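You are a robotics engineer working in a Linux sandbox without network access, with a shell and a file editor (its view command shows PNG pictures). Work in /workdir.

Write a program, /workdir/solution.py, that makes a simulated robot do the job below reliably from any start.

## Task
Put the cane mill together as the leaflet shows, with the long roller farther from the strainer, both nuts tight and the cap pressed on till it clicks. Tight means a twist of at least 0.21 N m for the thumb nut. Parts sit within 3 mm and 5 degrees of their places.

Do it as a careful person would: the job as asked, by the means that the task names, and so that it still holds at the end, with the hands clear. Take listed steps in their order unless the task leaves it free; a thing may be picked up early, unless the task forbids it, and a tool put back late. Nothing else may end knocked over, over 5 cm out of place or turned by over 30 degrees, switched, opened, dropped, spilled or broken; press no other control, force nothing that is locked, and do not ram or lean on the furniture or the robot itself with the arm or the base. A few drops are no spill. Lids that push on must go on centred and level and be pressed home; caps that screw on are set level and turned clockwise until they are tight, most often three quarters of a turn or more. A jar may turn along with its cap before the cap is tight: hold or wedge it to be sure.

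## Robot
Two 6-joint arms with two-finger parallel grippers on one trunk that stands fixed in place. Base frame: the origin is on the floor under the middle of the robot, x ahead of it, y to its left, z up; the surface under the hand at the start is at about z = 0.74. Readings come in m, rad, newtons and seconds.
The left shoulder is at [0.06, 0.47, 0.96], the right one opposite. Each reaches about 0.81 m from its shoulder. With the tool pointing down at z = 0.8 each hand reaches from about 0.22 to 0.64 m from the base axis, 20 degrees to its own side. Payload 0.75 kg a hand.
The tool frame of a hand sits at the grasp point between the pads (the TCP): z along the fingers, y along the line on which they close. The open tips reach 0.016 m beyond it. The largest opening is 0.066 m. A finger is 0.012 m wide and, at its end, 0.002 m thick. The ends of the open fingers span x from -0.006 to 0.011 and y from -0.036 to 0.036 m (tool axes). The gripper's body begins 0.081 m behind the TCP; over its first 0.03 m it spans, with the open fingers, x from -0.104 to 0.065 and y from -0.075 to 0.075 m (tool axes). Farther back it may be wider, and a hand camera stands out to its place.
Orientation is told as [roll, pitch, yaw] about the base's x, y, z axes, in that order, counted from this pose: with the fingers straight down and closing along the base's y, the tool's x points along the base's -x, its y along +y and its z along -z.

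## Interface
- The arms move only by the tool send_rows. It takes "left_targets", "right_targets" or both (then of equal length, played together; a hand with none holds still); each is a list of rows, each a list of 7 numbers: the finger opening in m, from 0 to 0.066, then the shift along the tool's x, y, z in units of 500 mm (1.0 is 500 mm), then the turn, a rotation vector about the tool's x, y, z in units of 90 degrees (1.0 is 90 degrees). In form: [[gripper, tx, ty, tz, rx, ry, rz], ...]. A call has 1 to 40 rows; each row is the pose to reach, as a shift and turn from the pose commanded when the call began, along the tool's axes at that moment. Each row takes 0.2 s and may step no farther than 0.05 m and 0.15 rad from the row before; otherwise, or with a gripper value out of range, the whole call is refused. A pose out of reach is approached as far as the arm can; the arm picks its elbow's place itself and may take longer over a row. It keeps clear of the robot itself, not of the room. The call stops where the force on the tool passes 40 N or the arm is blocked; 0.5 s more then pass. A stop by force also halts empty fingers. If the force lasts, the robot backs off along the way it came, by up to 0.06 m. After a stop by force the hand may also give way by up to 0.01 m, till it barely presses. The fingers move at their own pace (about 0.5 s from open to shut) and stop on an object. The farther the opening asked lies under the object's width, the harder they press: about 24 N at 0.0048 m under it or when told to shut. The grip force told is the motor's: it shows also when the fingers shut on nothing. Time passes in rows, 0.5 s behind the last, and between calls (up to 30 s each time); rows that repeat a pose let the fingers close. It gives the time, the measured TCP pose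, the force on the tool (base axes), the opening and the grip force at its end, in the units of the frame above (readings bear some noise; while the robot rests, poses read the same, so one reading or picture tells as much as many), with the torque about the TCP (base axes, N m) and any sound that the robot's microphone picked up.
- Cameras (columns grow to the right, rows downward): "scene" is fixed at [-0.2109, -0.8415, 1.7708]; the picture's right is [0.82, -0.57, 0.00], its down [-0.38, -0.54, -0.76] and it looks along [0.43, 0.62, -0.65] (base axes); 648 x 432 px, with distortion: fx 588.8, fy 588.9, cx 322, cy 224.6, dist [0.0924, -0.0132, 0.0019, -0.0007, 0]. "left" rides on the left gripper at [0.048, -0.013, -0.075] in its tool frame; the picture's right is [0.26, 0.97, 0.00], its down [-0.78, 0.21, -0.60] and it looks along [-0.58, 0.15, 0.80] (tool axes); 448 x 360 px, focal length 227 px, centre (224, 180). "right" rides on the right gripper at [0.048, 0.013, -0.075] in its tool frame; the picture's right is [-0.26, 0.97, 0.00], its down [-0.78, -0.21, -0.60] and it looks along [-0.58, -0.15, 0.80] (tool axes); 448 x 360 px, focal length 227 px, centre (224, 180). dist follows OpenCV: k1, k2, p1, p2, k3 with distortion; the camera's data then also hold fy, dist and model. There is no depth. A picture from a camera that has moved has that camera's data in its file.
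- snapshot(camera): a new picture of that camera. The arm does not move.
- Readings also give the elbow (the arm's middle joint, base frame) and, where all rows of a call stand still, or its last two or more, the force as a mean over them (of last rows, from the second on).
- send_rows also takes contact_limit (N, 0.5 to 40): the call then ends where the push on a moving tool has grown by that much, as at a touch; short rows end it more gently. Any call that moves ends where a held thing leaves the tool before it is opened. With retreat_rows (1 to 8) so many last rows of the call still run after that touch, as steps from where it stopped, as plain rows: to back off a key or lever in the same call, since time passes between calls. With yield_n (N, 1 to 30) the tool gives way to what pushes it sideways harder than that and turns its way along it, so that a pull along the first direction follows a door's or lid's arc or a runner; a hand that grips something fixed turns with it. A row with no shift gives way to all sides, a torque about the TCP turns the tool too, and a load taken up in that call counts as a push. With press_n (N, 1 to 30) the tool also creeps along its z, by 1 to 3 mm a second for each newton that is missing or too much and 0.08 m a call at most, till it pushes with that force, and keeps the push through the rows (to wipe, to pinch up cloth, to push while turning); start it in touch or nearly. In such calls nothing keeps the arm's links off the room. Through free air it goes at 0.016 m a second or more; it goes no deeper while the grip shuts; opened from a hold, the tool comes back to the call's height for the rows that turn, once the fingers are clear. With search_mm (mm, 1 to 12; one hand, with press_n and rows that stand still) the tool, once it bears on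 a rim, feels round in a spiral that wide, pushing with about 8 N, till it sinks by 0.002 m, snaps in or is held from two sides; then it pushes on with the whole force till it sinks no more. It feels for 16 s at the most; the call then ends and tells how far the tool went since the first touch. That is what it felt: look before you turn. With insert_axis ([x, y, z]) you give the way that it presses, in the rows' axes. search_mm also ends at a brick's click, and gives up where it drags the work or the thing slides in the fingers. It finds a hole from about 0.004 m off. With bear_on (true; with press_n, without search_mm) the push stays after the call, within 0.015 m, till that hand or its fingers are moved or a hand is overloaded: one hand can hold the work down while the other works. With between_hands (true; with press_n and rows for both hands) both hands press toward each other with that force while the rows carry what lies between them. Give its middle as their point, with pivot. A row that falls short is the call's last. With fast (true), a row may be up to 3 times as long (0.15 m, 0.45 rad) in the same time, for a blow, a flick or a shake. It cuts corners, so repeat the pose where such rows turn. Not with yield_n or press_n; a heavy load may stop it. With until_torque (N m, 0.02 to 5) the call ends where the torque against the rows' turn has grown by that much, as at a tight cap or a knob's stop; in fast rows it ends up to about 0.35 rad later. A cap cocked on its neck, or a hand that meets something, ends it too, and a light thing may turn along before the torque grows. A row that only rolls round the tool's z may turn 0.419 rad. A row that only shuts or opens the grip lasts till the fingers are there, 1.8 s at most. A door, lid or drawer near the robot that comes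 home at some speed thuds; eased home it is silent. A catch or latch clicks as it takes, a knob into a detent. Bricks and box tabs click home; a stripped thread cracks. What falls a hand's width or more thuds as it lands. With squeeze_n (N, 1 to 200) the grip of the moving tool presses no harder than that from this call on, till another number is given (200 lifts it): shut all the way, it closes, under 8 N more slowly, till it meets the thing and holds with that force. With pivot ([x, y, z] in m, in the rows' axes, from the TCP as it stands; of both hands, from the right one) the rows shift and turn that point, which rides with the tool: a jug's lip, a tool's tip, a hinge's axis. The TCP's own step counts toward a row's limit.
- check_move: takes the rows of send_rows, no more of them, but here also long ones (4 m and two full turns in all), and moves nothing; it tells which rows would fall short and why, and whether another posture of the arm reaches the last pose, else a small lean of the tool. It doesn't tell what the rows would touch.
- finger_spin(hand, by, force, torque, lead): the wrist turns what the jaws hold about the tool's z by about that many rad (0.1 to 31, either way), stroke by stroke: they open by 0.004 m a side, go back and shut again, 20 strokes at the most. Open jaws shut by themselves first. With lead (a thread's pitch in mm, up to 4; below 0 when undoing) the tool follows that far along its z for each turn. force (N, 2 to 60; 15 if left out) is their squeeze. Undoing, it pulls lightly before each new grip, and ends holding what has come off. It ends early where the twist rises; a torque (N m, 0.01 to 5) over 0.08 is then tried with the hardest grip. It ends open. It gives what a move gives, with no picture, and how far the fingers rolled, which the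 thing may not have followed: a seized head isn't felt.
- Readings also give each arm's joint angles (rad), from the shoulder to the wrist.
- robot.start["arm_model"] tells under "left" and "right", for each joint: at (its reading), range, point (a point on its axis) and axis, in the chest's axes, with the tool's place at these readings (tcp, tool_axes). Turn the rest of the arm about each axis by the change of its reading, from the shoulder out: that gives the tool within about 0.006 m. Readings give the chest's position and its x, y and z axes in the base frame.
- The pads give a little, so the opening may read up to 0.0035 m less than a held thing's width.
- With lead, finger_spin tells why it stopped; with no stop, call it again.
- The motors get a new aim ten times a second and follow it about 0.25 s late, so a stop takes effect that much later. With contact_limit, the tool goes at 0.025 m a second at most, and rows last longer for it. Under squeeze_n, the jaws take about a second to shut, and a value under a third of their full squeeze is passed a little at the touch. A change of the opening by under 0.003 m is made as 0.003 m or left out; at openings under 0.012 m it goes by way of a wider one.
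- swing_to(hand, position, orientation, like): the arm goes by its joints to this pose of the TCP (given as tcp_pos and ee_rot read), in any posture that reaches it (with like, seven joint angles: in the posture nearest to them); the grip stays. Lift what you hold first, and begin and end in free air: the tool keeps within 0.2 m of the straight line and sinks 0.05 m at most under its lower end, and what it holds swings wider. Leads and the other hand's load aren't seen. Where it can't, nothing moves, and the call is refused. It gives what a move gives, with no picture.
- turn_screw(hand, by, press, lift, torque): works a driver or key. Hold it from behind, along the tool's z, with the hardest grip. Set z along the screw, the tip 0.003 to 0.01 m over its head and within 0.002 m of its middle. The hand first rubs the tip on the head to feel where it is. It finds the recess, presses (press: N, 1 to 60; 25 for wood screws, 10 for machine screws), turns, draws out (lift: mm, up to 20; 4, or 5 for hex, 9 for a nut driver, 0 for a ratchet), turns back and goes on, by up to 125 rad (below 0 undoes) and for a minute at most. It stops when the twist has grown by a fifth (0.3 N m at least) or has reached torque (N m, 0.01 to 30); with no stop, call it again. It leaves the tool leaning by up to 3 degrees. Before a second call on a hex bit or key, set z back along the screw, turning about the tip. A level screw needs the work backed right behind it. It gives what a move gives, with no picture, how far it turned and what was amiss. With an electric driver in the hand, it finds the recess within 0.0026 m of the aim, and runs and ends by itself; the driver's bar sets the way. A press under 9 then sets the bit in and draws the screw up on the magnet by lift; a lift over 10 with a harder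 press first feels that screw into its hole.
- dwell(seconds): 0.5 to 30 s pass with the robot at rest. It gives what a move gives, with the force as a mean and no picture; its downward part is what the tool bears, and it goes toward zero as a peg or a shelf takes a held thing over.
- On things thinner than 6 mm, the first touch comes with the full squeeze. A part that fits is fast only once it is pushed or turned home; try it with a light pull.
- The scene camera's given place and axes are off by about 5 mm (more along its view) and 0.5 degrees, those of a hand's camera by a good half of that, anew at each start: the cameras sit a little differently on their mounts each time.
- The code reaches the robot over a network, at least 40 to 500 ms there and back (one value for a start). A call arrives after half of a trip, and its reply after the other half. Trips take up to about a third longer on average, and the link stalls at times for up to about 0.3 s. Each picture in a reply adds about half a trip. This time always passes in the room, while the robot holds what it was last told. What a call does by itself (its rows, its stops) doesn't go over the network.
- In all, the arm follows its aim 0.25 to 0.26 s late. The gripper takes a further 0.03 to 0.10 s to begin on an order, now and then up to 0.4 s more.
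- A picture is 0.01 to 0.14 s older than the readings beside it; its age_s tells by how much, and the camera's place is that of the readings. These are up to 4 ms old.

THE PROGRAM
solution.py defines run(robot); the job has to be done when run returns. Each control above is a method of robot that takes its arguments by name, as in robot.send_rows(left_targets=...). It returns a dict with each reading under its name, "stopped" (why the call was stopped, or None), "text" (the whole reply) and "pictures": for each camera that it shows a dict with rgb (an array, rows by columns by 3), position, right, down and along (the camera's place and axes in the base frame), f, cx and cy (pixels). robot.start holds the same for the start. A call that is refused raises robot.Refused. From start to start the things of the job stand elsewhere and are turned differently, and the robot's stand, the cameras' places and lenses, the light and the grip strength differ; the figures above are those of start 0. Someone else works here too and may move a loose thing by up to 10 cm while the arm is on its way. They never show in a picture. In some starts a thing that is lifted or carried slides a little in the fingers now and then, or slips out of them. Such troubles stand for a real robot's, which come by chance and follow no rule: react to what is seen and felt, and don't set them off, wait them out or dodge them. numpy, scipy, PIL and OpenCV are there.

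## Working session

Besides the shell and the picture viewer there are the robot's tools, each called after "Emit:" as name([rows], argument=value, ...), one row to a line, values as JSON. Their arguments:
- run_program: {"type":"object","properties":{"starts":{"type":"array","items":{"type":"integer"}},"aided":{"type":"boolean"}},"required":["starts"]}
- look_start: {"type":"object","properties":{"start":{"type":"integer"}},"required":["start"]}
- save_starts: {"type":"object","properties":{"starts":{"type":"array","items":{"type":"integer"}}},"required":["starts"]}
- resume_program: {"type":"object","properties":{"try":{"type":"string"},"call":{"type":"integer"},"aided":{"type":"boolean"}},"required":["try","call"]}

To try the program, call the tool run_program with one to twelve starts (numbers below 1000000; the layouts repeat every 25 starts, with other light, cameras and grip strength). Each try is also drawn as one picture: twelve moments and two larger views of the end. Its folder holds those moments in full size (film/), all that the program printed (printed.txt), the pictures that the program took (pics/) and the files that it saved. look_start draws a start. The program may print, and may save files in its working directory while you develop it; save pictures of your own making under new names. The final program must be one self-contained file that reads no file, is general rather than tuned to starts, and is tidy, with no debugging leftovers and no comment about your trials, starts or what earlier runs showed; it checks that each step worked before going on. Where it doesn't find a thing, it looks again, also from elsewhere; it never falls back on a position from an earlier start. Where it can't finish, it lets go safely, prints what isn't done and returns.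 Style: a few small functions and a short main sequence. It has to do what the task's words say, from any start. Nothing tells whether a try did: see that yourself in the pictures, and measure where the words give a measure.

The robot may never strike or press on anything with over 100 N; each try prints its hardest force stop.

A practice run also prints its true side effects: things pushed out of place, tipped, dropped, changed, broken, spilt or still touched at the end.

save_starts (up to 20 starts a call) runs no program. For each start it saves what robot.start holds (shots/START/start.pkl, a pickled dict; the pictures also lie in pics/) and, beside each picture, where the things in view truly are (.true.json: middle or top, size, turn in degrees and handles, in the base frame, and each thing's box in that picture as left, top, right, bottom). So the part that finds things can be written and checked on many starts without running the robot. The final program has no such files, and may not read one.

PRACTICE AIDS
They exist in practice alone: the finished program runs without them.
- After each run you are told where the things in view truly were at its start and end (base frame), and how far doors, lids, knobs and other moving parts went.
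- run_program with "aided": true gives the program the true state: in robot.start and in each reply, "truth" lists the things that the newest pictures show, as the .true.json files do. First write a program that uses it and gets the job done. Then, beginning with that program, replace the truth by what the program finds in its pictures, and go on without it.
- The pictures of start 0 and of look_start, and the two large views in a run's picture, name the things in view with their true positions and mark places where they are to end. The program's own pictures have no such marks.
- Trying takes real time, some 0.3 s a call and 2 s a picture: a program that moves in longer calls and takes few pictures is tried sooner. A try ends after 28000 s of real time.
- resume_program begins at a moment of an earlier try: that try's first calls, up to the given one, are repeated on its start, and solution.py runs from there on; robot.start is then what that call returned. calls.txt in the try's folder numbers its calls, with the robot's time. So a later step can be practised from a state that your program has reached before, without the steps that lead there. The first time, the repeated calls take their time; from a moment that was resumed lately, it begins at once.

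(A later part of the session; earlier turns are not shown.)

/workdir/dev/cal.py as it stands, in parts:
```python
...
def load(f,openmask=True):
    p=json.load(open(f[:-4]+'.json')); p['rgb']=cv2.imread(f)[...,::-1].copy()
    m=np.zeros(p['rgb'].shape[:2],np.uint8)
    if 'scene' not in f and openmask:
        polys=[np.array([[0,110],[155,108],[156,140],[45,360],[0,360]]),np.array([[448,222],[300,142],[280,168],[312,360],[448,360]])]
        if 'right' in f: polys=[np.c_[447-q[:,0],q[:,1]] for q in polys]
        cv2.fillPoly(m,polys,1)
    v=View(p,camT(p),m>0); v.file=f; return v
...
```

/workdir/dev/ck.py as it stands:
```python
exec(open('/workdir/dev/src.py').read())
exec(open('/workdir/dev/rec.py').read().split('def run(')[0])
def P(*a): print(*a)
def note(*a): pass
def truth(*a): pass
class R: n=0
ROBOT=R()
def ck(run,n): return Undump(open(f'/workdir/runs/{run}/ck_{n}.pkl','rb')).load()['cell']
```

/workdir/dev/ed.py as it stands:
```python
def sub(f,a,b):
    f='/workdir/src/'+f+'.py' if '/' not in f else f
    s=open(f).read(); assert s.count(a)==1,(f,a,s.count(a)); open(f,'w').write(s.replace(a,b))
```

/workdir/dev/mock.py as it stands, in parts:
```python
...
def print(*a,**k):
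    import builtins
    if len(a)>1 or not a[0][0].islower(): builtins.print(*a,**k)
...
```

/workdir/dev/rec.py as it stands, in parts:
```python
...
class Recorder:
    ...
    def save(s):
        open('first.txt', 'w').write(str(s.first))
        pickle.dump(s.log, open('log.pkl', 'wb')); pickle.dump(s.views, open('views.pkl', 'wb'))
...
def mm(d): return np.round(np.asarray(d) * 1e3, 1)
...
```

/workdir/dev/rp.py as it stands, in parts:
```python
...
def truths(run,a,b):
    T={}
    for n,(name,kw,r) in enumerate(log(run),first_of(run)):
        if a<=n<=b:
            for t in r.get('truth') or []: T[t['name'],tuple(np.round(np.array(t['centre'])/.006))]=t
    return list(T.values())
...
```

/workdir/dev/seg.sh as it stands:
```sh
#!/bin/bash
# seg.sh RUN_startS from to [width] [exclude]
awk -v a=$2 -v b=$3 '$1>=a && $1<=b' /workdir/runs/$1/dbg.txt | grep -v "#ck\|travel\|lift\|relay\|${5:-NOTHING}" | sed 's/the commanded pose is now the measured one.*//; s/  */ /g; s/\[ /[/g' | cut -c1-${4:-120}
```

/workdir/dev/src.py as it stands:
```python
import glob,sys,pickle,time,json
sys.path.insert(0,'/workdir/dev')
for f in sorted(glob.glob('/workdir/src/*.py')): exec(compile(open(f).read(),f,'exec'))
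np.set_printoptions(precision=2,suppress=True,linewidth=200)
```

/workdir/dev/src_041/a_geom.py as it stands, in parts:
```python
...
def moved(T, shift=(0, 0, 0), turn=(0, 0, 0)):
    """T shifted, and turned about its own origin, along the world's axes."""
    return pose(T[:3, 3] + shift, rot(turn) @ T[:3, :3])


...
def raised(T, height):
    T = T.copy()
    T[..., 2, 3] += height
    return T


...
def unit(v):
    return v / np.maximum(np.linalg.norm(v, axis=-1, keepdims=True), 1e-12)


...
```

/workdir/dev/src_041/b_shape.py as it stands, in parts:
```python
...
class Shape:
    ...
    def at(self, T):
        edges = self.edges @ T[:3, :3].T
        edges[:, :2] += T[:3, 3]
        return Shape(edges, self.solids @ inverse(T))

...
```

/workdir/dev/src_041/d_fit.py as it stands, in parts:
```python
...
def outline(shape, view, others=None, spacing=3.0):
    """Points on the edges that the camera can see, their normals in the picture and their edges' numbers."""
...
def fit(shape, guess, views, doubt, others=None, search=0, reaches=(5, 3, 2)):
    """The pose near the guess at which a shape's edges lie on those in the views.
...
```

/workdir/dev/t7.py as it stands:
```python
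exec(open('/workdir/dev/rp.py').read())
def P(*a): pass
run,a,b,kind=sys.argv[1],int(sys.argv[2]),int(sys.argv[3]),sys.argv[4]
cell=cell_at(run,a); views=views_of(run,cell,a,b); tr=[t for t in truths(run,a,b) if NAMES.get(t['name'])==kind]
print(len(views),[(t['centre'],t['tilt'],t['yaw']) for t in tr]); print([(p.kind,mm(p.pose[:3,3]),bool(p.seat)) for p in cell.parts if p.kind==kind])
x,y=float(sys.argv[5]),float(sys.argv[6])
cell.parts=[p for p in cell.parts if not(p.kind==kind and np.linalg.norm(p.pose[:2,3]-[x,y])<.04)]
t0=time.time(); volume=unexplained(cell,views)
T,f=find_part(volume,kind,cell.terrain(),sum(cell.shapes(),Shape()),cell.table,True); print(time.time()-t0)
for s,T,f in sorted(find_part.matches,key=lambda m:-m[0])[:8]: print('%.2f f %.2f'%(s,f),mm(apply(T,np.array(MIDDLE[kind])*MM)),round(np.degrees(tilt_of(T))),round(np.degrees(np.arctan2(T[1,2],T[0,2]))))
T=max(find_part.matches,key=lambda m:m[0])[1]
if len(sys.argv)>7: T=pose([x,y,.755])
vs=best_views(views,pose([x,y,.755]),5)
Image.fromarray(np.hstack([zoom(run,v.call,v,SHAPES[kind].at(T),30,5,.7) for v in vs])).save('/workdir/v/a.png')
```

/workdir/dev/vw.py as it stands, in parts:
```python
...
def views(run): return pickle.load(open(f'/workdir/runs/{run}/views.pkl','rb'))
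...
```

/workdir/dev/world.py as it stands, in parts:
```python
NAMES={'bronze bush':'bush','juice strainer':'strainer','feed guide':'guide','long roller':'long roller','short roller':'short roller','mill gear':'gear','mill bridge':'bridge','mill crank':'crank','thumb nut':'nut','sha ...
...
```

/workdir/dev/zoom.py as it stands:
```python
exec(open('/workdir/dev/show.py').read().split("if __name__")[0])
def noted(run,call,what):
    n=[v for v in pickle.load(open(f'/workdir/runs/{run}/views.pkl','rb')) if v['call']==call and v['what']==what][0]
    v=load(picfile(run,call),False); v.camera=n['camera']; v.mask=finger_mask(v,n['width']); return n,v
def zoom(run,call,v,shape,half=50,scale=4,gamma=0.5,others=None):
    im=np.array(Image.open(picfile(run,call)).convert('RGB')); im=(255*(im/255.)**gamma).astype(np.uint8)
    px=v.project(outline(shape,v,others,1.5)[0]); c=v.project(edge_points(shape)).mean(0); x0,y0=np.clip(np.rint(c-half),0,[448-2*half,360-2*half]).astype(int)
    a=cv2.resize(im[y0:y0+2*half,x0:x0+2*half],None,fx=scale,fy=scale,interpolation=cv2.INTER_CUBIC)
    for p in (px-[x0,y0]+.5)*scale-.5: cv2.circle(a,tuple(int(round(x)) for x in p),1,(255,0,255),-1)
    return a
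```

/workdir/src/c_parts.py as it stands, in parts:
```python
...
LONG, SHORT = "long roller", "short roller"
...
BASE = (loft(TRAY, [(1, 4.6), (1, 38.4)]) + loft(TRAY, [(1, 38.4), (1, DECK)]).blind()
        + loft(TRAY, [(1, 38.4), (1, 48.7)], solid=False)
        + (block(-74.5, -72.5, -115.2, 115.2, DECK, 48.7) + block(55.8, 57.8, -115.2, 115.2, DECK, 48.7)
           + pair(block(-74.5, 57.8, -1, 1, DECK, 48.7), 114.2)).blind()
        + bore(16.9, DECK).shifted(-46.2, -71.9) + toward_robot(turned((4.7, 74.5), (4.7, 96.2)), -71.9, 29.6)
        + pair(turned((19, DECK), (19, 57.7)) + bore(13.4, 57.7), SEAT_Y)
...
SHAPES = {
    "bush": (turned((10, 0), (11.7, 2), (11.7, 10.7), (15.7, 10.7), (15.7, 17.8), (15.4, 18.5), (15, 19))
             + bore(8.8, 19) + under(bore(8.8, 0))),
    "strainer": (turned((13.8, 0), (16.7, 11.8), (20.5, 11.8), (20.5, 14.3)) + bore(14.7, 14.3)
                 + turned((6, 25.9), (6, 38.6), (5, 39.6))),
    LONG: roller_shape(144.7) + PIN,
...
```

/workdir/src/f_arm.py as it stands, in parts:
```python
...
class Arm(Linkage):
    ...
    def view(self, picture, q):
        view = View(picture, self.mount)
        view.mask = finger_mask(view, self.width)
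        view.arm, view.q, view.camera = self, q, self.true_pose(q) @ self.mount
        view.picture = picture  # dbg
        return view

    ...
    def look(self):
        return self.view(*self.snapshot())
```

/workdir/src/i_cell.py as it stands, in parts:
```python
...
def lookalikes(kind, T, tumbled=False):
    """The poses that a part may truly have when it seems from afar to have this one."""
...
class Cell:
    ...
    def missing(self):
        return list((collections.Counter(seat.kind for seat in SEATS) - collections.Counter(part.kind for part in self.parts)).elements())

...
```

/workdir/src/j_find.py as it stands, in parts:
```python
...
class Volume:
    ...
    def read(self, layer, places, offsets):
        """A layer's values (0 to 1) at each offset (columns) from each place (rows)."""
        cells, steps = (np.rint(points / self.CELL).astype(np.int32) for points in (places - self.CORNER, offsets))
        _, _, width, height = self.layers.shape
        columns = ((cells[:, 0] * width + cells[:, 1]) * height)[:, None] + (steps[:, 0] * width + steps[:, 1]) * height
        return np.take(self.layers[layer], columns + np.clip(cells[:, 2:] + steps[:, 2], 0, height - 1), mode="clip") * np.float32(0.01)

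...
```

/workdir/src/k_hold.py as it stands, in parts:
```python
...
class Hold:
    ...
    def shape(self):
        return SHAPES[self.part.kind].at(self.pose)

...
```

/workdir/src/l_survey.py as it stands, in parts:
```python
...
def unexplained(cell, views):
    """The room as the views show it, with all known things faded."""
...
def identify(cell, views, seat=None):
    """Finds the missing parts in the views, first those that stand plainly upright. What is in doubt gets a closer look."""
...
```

```bash
cd /workdir; python - <<'E'
import sys; sys.path.insert(0,'dev')
from ed import sub
sub('j_find','''        witnesses = sum(len(outline(shape.at(T), view, others)[0]) >= 8 for view in views)
        found *= min(1, count / 60, witnesses / 2) * (1''','''        sights = [unit(view.eye - T[:3, 3]) for view in views if len(outline(shape.at(T), view, others)[0]) >= 8]
        parallax = np.ptp(sights, axis=0).max() if sights else 0
        found *= min(1, count / 60, 0.4 + 3 * parallax) * (1''')
E
python dev/t7.py 041_start16 448 484 bush .29 .40|tail -8|head -4;  python dev/t7.py 041_start8 579 595 nut .47 -.2|tail -11|head -8; cp v/a.png v/1.png;  python dev/t7.py 041_start20 459 476 nut .41 .286|tail -11|head -8;cp v/a.png v/2.png; python dev/t7.py 041_start20 551 567 nut .41 -.13|tail -11|head -8; python -c "
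from PIL import Image; import numpy as np
Image.fromarray(np.vstack([np.array(Image.open('v/%s.png'%n)) for n in '12a'])).save('v/a.png')"
```

```text
0.48 f 0.67 [292.7 404.3 756.5] 91 87
0.47 f 0.66 [292.6 404.3 756.3] 91 86
0.44 f 0.70 [376.6 -42.9 755.2] 88 12
0.43 f 0.69 [376.9 -43.8 755.3] 88 12
5 [([0.42, 0.192, 0.895], 0, 35.0), ([0.476, -0.207, 0.754], 90, 45.0)]
[('nut', array([419.5, 190.6, 886.6]), True), ('nut', array([ 476.9, -197.4,  759.9]), False)]
5.639710903167725
0.41 f 0.67 [ 475.9 -207.3  755.8] 90 136
0.41 f 0.66 [ 475.8 -207.3  756.1] 90 135
0.29 f 0.48 [ 473.6 -205.2  754.9] 82 -45
0.29 f 0.47 [ 478.6 -210.8  753.6] 56 131
0.27 f 0.44 [ 478.  -208.5  748.7] 40 143
5 [([0.413, 0.271, 0.754], 90, -1.0), ([0.648, -0.129, 0.748], 0, 46.0)]
[('nut', array([ 652.5, -121. ,  738.5]), False), ('nut', array([398.4, 289.7, 760.6]), False)]
4.234260082244873
0.35 f 0.58 [412.9 277.  757.5] 90 91
0.34 f 0.57 [412.9 276.9 757.3] 90 90
0.25 f 0.41 [413.1 279.6 756.4] 83 -93
0.24 f 0.41 [413.1 273.7 752.2] 46 94
0.23 f 0.38 [412.6 275.4 755.5] 124 -88
5 [([0.413, 0.271, 0.754], 90, -1.0), ([0.399, -0.136, 0.754], 90, 44.0)]
[('nut', array([ 653.7, -120.5,  760.2]), False)]
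5.910898685455322
0.40 f 0.66 [ 403.7 -129.8  754.5] 90 -45
0.40 f 0.66 [ 403.8 -130.   754.4] 89 -45
0.31 f 0.51 [ 405.9 -131.8  754.7] 84 136
0.30 f 0.50 [ 405.3 -132.   755.8] 83 132
0.27 f 0.45 [ 407.9 -134.4  753.8] 56 130
```

View /workdir/v/a.png

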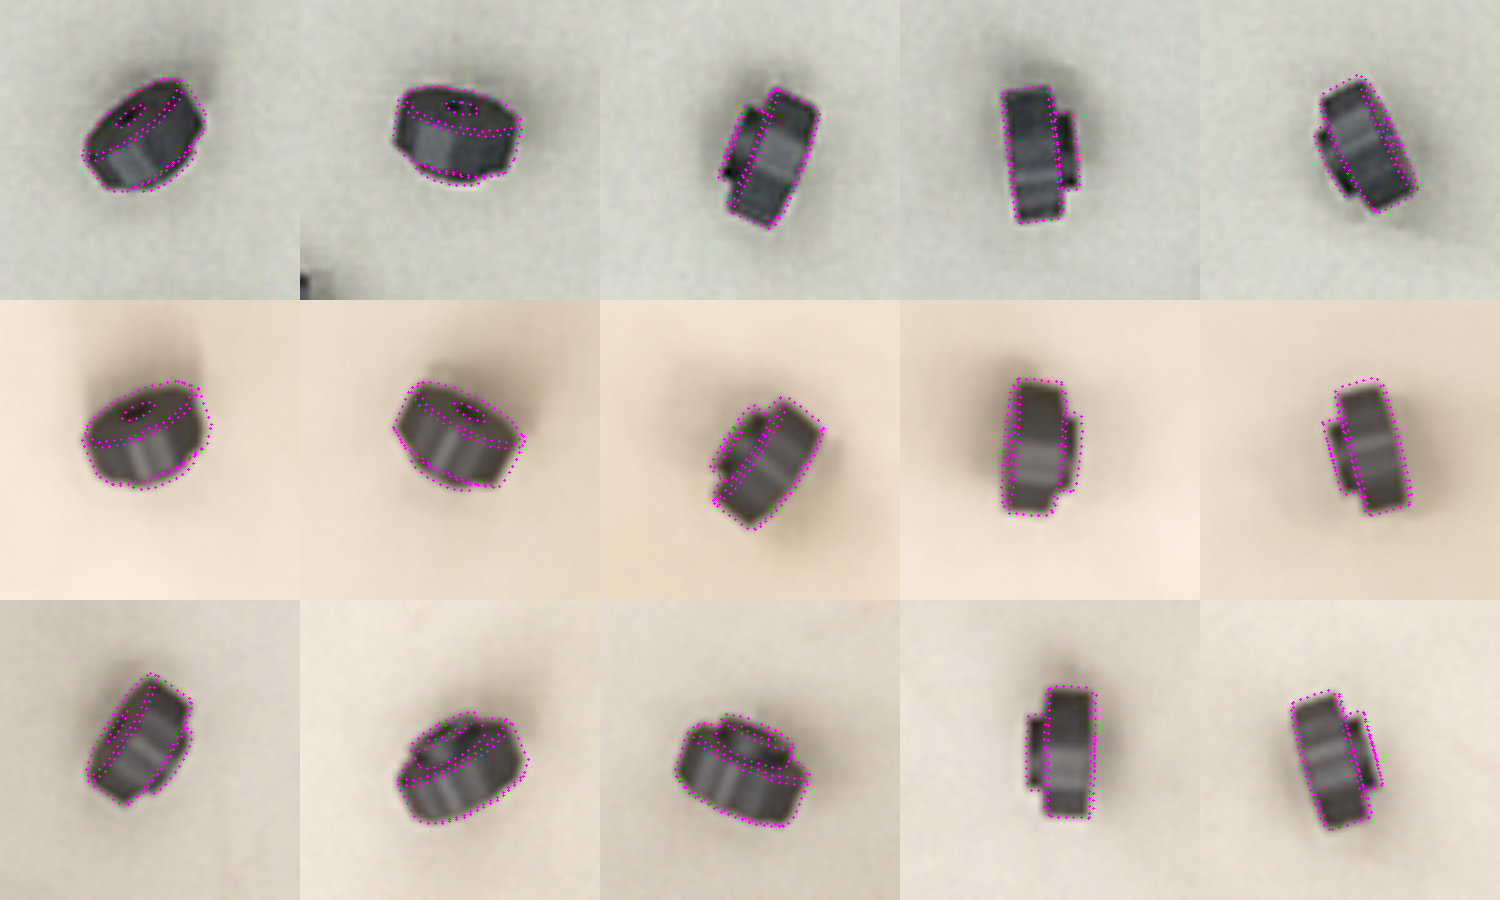

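```bash
cd /workdir; python - <<'E'
import sys; sys.path.insert(0,'dev')
from ed import sub
sub('j_find','0.4 + 3 * parallax','0.3 + 2.5 * parallax')
sub('l_survey','''def identify(cell, views, seat=None):
    """Finds the missing parts in the views, first those that stand plainly upright. What is in doubt gets a closer look."""
    volume, rollers = unexplained(cell, views), {LONG, SHORT} <= set(cell.missing())

    def find(room, kind, places, fallen):
        hints''','''def identify(cell, views, seat=None, around=None):
    """Finds the missing parts in the views, first those that stand plainly upright. What is in doubt gets a closer look."""
    volume, rollers = unexplained(cell, views), {LONG, SHORT} <= set(cell.missing())

    def find(room, kind, fallen, place, radius):
        places = cell.table if place is None else cell.table[np.linalg.norm(cell.table - place[:2], axis=1) < radius]
        hints''')
sub('l_survey','find(volume, kind, cell.table, fallen)','find(volume, kind, fallen, around, 0.22)')
sub('l_survey','find(closer, kind, cell.table[np.linalg.norm(cell.table - middle[:2], axis=1) < 0.06], True)','find(closer, kind, True, middle, 0.06)')
sub('l_survey','identify(cell, views, seat)\n            if not','identify(cell, views, seat, place)\n            if not')
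E
cat > dev/t9.py <<'E'
exec(open('/workdir/dev/rp.py').read())
def P(*a): pass
for run in sys.argv[1:]:
    V=[v for v in pickle.load(open(f'/workdir/runs/{run}/views.pkl','rb'))]
    for i,n in enumerate(V):
        if n['what']=='placed' and n['kind']=='nut':
            m=V[i-1]; assert m['what']=='mill'; call=n['call']; _,v=noted(run,call,'placed'); seen=m['T']
            asm=sum((SHAPES[k].at(T) for k,T in n['placed']if not(k=='nut' and np.linalg.norm((seen@T-n['T'])[:2,3])<.02)),BASE)
            place=seen@min((T for k,T in n['placed'] if k=='nut'),key=lambda T:np.linalg.norm((seen@T-n['T'])[:3,3]))
            guesses=[raised(T,h) for h in (0,.006,.012) for T in lookalikes('nut',place)]
            T,f,_=max((fit(SHAPES['nut'],g,[v],[0.0007,0.0007,0.003,0.03,0.03,0.1],asm.at(seen),search=4) for g in guesses),key=lambda r:r[1])
            t=min((t for t in truths(run,call,call) if NAMES.get(t['name'])=='nut'),key=lambda t:np.linalg.norm(t['centre']-T[:3,3]),default=None)
            s=unit(v.eye-T[:3,3])
            print(run[-2:],call,'old %.1f f %.2f'%((n['T']-place)[2,3]*1e3,n['f']),'new %.1f f %.2f'%((T-place)[2,3]*1e3,f),'true',t and round(t['foot_top_z'][0]*1e3-886.6,1),'view %.0f'%np.degrees(np.arccos(s[2])))
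E
python dev/t9.py 041_start{1,7,8,10,14,15,17,22}
```

```text
t1 557 old 11.7 f 0.22 new -1.2 f 0.23 true -5.6 view 33
t1 597 old -3.7 f 0.24 new -3.4 f 0.23 true -102.6 view 32
t1 634 old 7.0 f 0.73 new 8.1 f 0.67 true 7.4 view 34
t1 718 old 0.4 f 0.72 new 1.6 f 0.65 true 0.4 view 32
t1 795 old -1.0 f 0.19 new -0.5 f 0.20 true -4.6 view 35
t1 835 old -5.4 f 0.64 new -4.1 f 0.60 true 0.4 view 34
t1 902 old -5.3 f 0.70 new -3.9 f 0.64 true 0.4 view 33
t1 916 old -5.2 f 0.64 new -3.7 f 0.62 true 0.4 view 34
t1 983 old -4.7 f 0.66 new -3.4 f 0.63 true 0.4 view 33
t1 997 old -5.0 f 0.67 new -3.6 f 0.61 true 0.4 view 34
t1 1069 old -5.4 f 0.61 new -3.9 f 0.56 true 0.4 view 33
t7 417 old 7.5 f 0.80 new 8.4 f 0.76 true 7.4 view 36
t7 496 old 0.4 f 0.77 new 1.4 f 0.74 true 0.4 view 32
t7 525 old 6.5 f 0.72 new 8.0 f 0.70 true 7.4 view 23
t7 632 old 0.5 f 0.64 new 1.8 f 0.61 true 0.4 view 22
t8 443 old 6.6 f 0.72 new 7.7 f 0.64 true 7.4 view 24
t8 538 old -2.2 f 0.69 new 1.5 f 0.65 true 0.4 view 20
t8 858 old 6.7 f 0.72 new 8.4 f 0.69 true 7.4 view 32
t8 934 old 0.4 f 0.69 new 1.1 f 0.64 true 0.4 view 29
10 518 old 5.5 f 0.75 new 7.4 f 0.67 true 7.4 view 24
10 625 old -1.5 f 0.71 new 1.5 f 0.70 true 0.4 view 20
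10 653 old 6.7 f 0.81 new 7.8 f 0.78 true 7.4 view 31
10 750 old -0.7 f 0.76 new 0.8 f 0.72 true 0.4 view 28
14 452 old 6.7 f 0.69 new 8.1 f 0.66 true 7.4 view 34
14 534 old 0.4 f 0.66 new 1.7 f 0.70 true 0.4 view 28
14 563 old 7.2 f 0.82 new 8.6 f 0.80 true 7.4 view 37
14 668 old -0.0 f 0.74 new 1.0 f 0.73 true 0.4 view 34
15 459 old 5.9 f 0.74 new 6.8 f 0.73 true 7.4 view 43
15 553 old -1.2 f 0.78 new -0.3 f 0.76 true 0.4 view 39
15 581 old 6.6 f 0.73 new 7.7 f 0.68 true 7.4 view 25
15 675 old -0.1 f 0.60 new 2.2 f 0.63 true 0.4 view 22
17 541 old 5.9 f 0.71 new 7.9 f 0.62 true 7.4 view 21
17 603 old -2.2 f 0.74 new 0.9 f 0.66 true 0.4 view 18
17 627 old 7.0 f 0.77 new 8.8 f 0.67 true 7.4 view 22
17 741 old -0.0 f 0.69 new 1.7 f 0.61 true 0.4 view 22
22 807 old 4.6 f 0.60 new 6.1 f 0.56 true 7.4 view 21
22 870 old -0.8 f 0.59 new 1.5 f 0.63 true 0.4 view 20
22 900 old 6.5 f 0.74 new 7.5 f 0.76 true 7.4 view 53
22 1013 old -0.7 f 0.72 new 0.1 f 0.75 true 0.4 view 50
```

```bash
cd /workdir; dev/seg.sh 041_start1 770 905 170 "STOPPED|hand \[|turned" | head -50; python dev/show.py 041_start1 835,902 placed
```

```text
772 sink 11.0 [[0.3, -0.5, 12.1], [0.9, -0.9, 12.1], [0.7, -1.6, 12.1]] [-5.7 -7.7 -35.8]
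774 hand [1.7 -0.3 -3.4 -0.8 -28.3 2.6] f 0.70 w 27.7
774 mill [0.2 -0.3 0.2] f 0.70 ERR [-3.1 2.7 15.5 -3.4 -22.4 5.6]
776 centre [[-0.2, -0.7, 16.5], [-0.0, 0.2, 16.2]] [-2.5 0.8 30.8]
776 TRUTH [0.527, -0.095, 0.914] 136.0 1 [0.905, 0.922]
779 sink 11.0 [[-0.0, -0.7, 11.7], [-0.5, -2.7, 12.1], [-1.3, -3.0, 11.6]] [-6.7 0.5 29.2]
781 mill [0.5 -0.3 0.2] f 0.69 ERR [-0.5 1.5 14.6 12.4 1.8 49.6]
784 centre [[1.3, 0.4, 18.2], [2.0, -1.0, 19.0], [1.5, -0.2, 16.2]] [3.9 0.2 56.1]
784 TRUTH [0.53, -0.095, 0.914] 137.0 0 [0.906, 0.922]
786 sink 11.0 [[1.4, -0.3, 11.4], [3.5, 0.9, 10.7]] [-2. 8.8 64.5]
788 sink 10.0 [[3.4, 0.5, 9.9]] [-1.7 3.4 57.6]
790 stroke right 29 tilt 22
795 placed [-0.1 0.5 -1. -14.8 4.8 -206. ] f 0.65 0.19
795 TRUTH [0.536, -0.097, 0.898] 137.0 27 [0.882, 0.914]
795 SETBACK the nut is not in its seat
805 recheck mill [-0.7 0.2 -0.4 -3.5 0.4 1.3] f 0.59 2785
805 found nut False f 0.37 [537.2 -102.3 883.2] 0
805 found nut False f 0.37 [537.2 -102.3 883.2] 0
805 found nut True f 0.65 [532.6 -100.6 889.8] 26
805 ===== nut right seat score 1.49 w 30.0 from [532.6 -100.6 889.8] tilts [27, 53] t 2113.7
808 see [10.3 -4.7 18.2 1907.2 -2151.1 -1237.7] f 0.56
808 ===== nut right seat score 1.33 w 30.0 from [542.9 -105.3 908. ] tilts [64, 90] t 2126.8
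812 see [0.1 2. -1.1 26.6 -38.5 71.6] f 0.79
814 see [-0.6 -0.3 1.6 6.9 0.8 7.3] f 0.78
816 grasp err [0. 1.4 0.7 1.2 -2.3 -8.5]
816 TRUTH [0.536, -0.097, 0.898] 137.0 27 [0.882, 0.914]
819 hand [0.5 -0.9 -0.4 4.3 -29.2 -5.4] f 0.64 w 27.7
819 goal merit 0.92
823 wide 0.47 -> 0.52
823 hand [0. -0.8 0.2 4.2 -15.9 -6.1] f 0.47 w 27.7
823 mill [0.1 -2.1 -0.1] f 0.59 ERR [-3. 0.4 30.9 17.6 -19.5 -2.2]
825 wide 0.54 -> 0.59
825 mill [-0.2 -2.6 -0.2] f 0.60 ERR [-0.4 0.7 23.5 10.2 -10.1 -17. ]
827 centre [[1.1, 0.0, 19.3], [-0.2, 0.7, 16.6]] [-6.8 2.4 -20.2]
827 TRUTH [0.519, -0.092, 0.917] -95.0 179 [0.909, 0.925]
828 sink 11.0 [[-0.6, 0.4, 8.4]] [-8.2 6.1 -18.3]
831 stroke right 29 tilt 22
835 placed [0.2 -0.5 -5.4 1.1 -4.4 373.8] f 0.67 0.64
835 TRUTH [0.52, -0.092, 0.895] -95.0 180 [0.887, 0.903]
840 turned 2 -0.0 w 29.3 [-0. 0.1 -1.4] 0.03
841 turned 2 -0.1 w 29.3 [0.1 0. -0.9] 0.06
842 turned 2 -0.1 w 29.3 [0.4 0. -1.4] 0.05
843 turned 2 -0.2 w 29.3 [0.3 0.1 -1.4] 0.07
844 turned 2 -0.2 w 29.3 [0.4 -0.1 -1. ] 0.02
845 turned 2 -0.2 w 29.3 [0.3 0.1 -0.6] 0.0
846 turned 2 -0.3 w 29.3 [0.4 0.3 -0.2] -0.02
847 turned 2 -0.3 w 29.3 [0.5 0.2 0.8] 0.01
848 turned 2 -0.4 w 29.3 [0.5 -0.3 0.9] 0.03
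849 turned 2 -0.4 w 29.3 [0.4 -0.6 0.5] 0.03
850 turned 2 -0.4 w 29.3 [0.4 -0.4 0.7] 0.03
041_start1 835 placed nut f 0.64
041_start1 902 placed nut f 0.70
```

View /workdir/v/a.png

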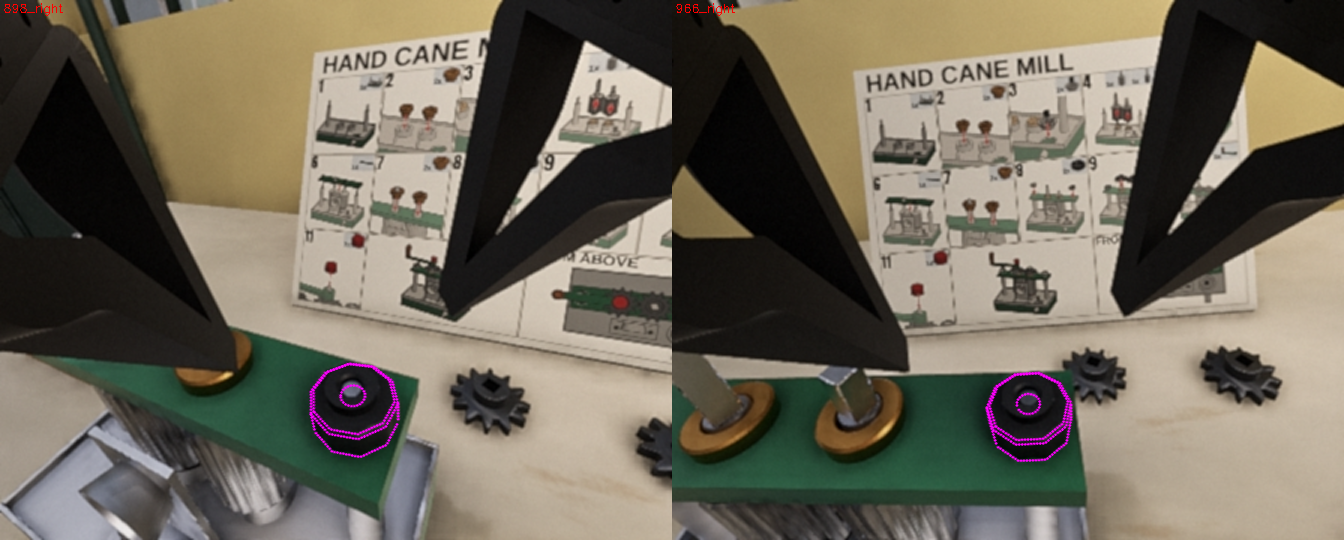

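```bash
cd /workdir; dev/seg.sh 041_start1 719 775 150 "STOPPED|sink|centre" | head -40; python - <<'E'
exec(open('/workdir/dev/rp.py').read())
run='041_start1'; ims=[]
V=[v for v in pickle.load(open(f'/workdir/runs/{run}/views.pkl','rb')) if v['what']=='hand' and 719<v['call']<785]
for n in V[:1]+V[2:4]+V[-1:]:
    _,v=noted(run,n['call'],'hand'); v.camera=n['mount']; ims.append(zoom(run,n['call'],v,SHAPES['nut'].at(n['T']),55,3,.6)); print(n['call'],mm(n['T'][:3,3]),n['f'])
Image.fromarray(np.hstack(ims)).save('v/a.png')
E
```

```text
722 see [1.3 -0.4 0.5 -72.1 185.7 5. ] f 0.73
724 see [0.2 -0. 0.1 0.4 -1. 1.5] f 0.47
725 grasp err [0.5 -0.9 0.1 -4.4 -2.3 -3.4]
725 TRUTH [0.408, 0.224, 0.748] 14.0 0 [0.74, 0.756]
728 hand [1.7 1.6 1. -2.7 -10. 9.7] f 0.73 w 29.7
728 goal merit 1.25
734 put down [409.3 223.1 754.6] [0.5 -0.2 -1. 2.5 2.5 3.4]
751 recheck mill [0.1 0.2 0.5 -2.5 -2.1 1.1] f 0.68 1893
751 found nut False f 0.21 [519.7 90.9 889.1] 0
751 found nut False f 0.21 [519.7 90.9 889.1] 0
751 found nut True f 0.65 [395.8 235.4 755.8] 88
751 ===== nut left seat score 1.29 w 30.0 from [395.8 235.4 755.8] tilts [19, 70] t 1968.1
755 see [-0.9 -0.1 -0.7 215.2 -52.2 3.2] f 0.74
757 see [-0.1 0.2 -0.7 3.8 17.9 -3.7] f 0.69
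758 grasp err [0.9 0.3 -0.2 -0.6 2. -4.6]
758 TRUTH [0.398, 0.235, 0.754] 60.0 90 [0.734, 0.775]
761 hand [0.8 0. -3.3 -0.9 -11.4 1.6] f 0.73 w 27.9
761 goal merit 0.93
764 mill [0.4 -0.4 0.1] f 0.66 ERR [-2.3 3.8 34.8 0.7 4.8 -1.9]
766 mill [0.6 -0.3 0.2] f 0.67 ERR [0.1 -0.1 21.6 7.5 0.5 -28.1]
769 centre [[0.2, -0.0, 18.4], [0.7, 0.2, 18.6], [-0.5, 0.2, 14.9]] [0.9 1.4 -34.5]
769 TRUTH [0.523, -0.094, 0.912] 133.0 3 [0.903, 0.921]
772 sink 11.0 [[0.3, -0.5, 12.1], [0.9, -0.9, 12.1], [0.7, -1.6, 12.1]] [-5.7 -7.7 -35.8]
774 hand [1.7 -0.3 -3.4 -0.8 -28.3 2.6] f 0.70 w 27.7
774 mill [0.2 -0.3 0.2] f 0.70 ERR [-3.1 2.7 15.5 -3.4 -22.4 5.6]
728 [-1.8  0.2  8.7] 0.7292321340100792
761 [16.3 -0.8 12.1] 0.7273199877076797
764 [16.2 -0.5 12.1] 0.6506323106476918
781 [18.3 -0.7  8. ] 0.6580846010940135
```

View /workdir/v/a.png

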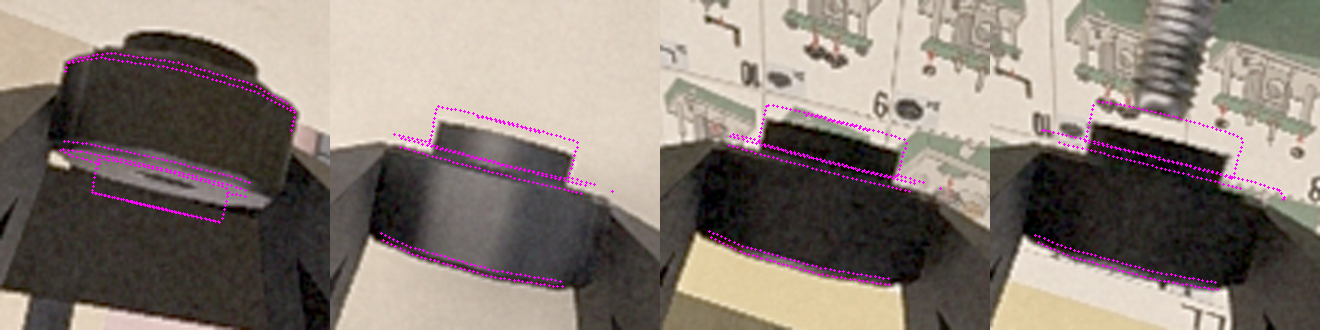

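```bash
cd /workdir; python - <<'E'
exec(open('/workdir/dev/rp.py').read())
run='041_start1'
V=[v for v in pickle.load(open(f'/workdir/runs/{run}/views.pkl','rb')) if v['what']=='hand' and 760<v['call']<785]
T=moved(V[0]['T'],[-.0008,0,.0033])
for n in V:
    _,v=noted(run,n['call'],'hand'); v.camera=n['mount']
    T,f,c=fit(SHAPES['nut'],T,[v],[0.002,0.0015,0.002,0.02,0.04,0.02],search=5,reaches=(4,3,2)); print(n['call'],mm(T[:3,3]),'%.2f'%f,c,'old',mm(n['T'][:3,3]))
E
```

```text
761 [13.5 -0.1 15. ] 0.67 109 old [16.3 -0.8 12.1]
764 [13.1 -0.  15.1] 0.58 105 old [16.2 -0.5 12.1]
766 [13.   0.  15.4] 0.57 107 old [16.2 -0.4 12.2]
774 [12.9  0.  15.2] 0.54 105 old [18.  -0.7  8.8]
781 [12.9  0.  14.9] 0.54 108 old [18.3 -0.7  8. ]
```

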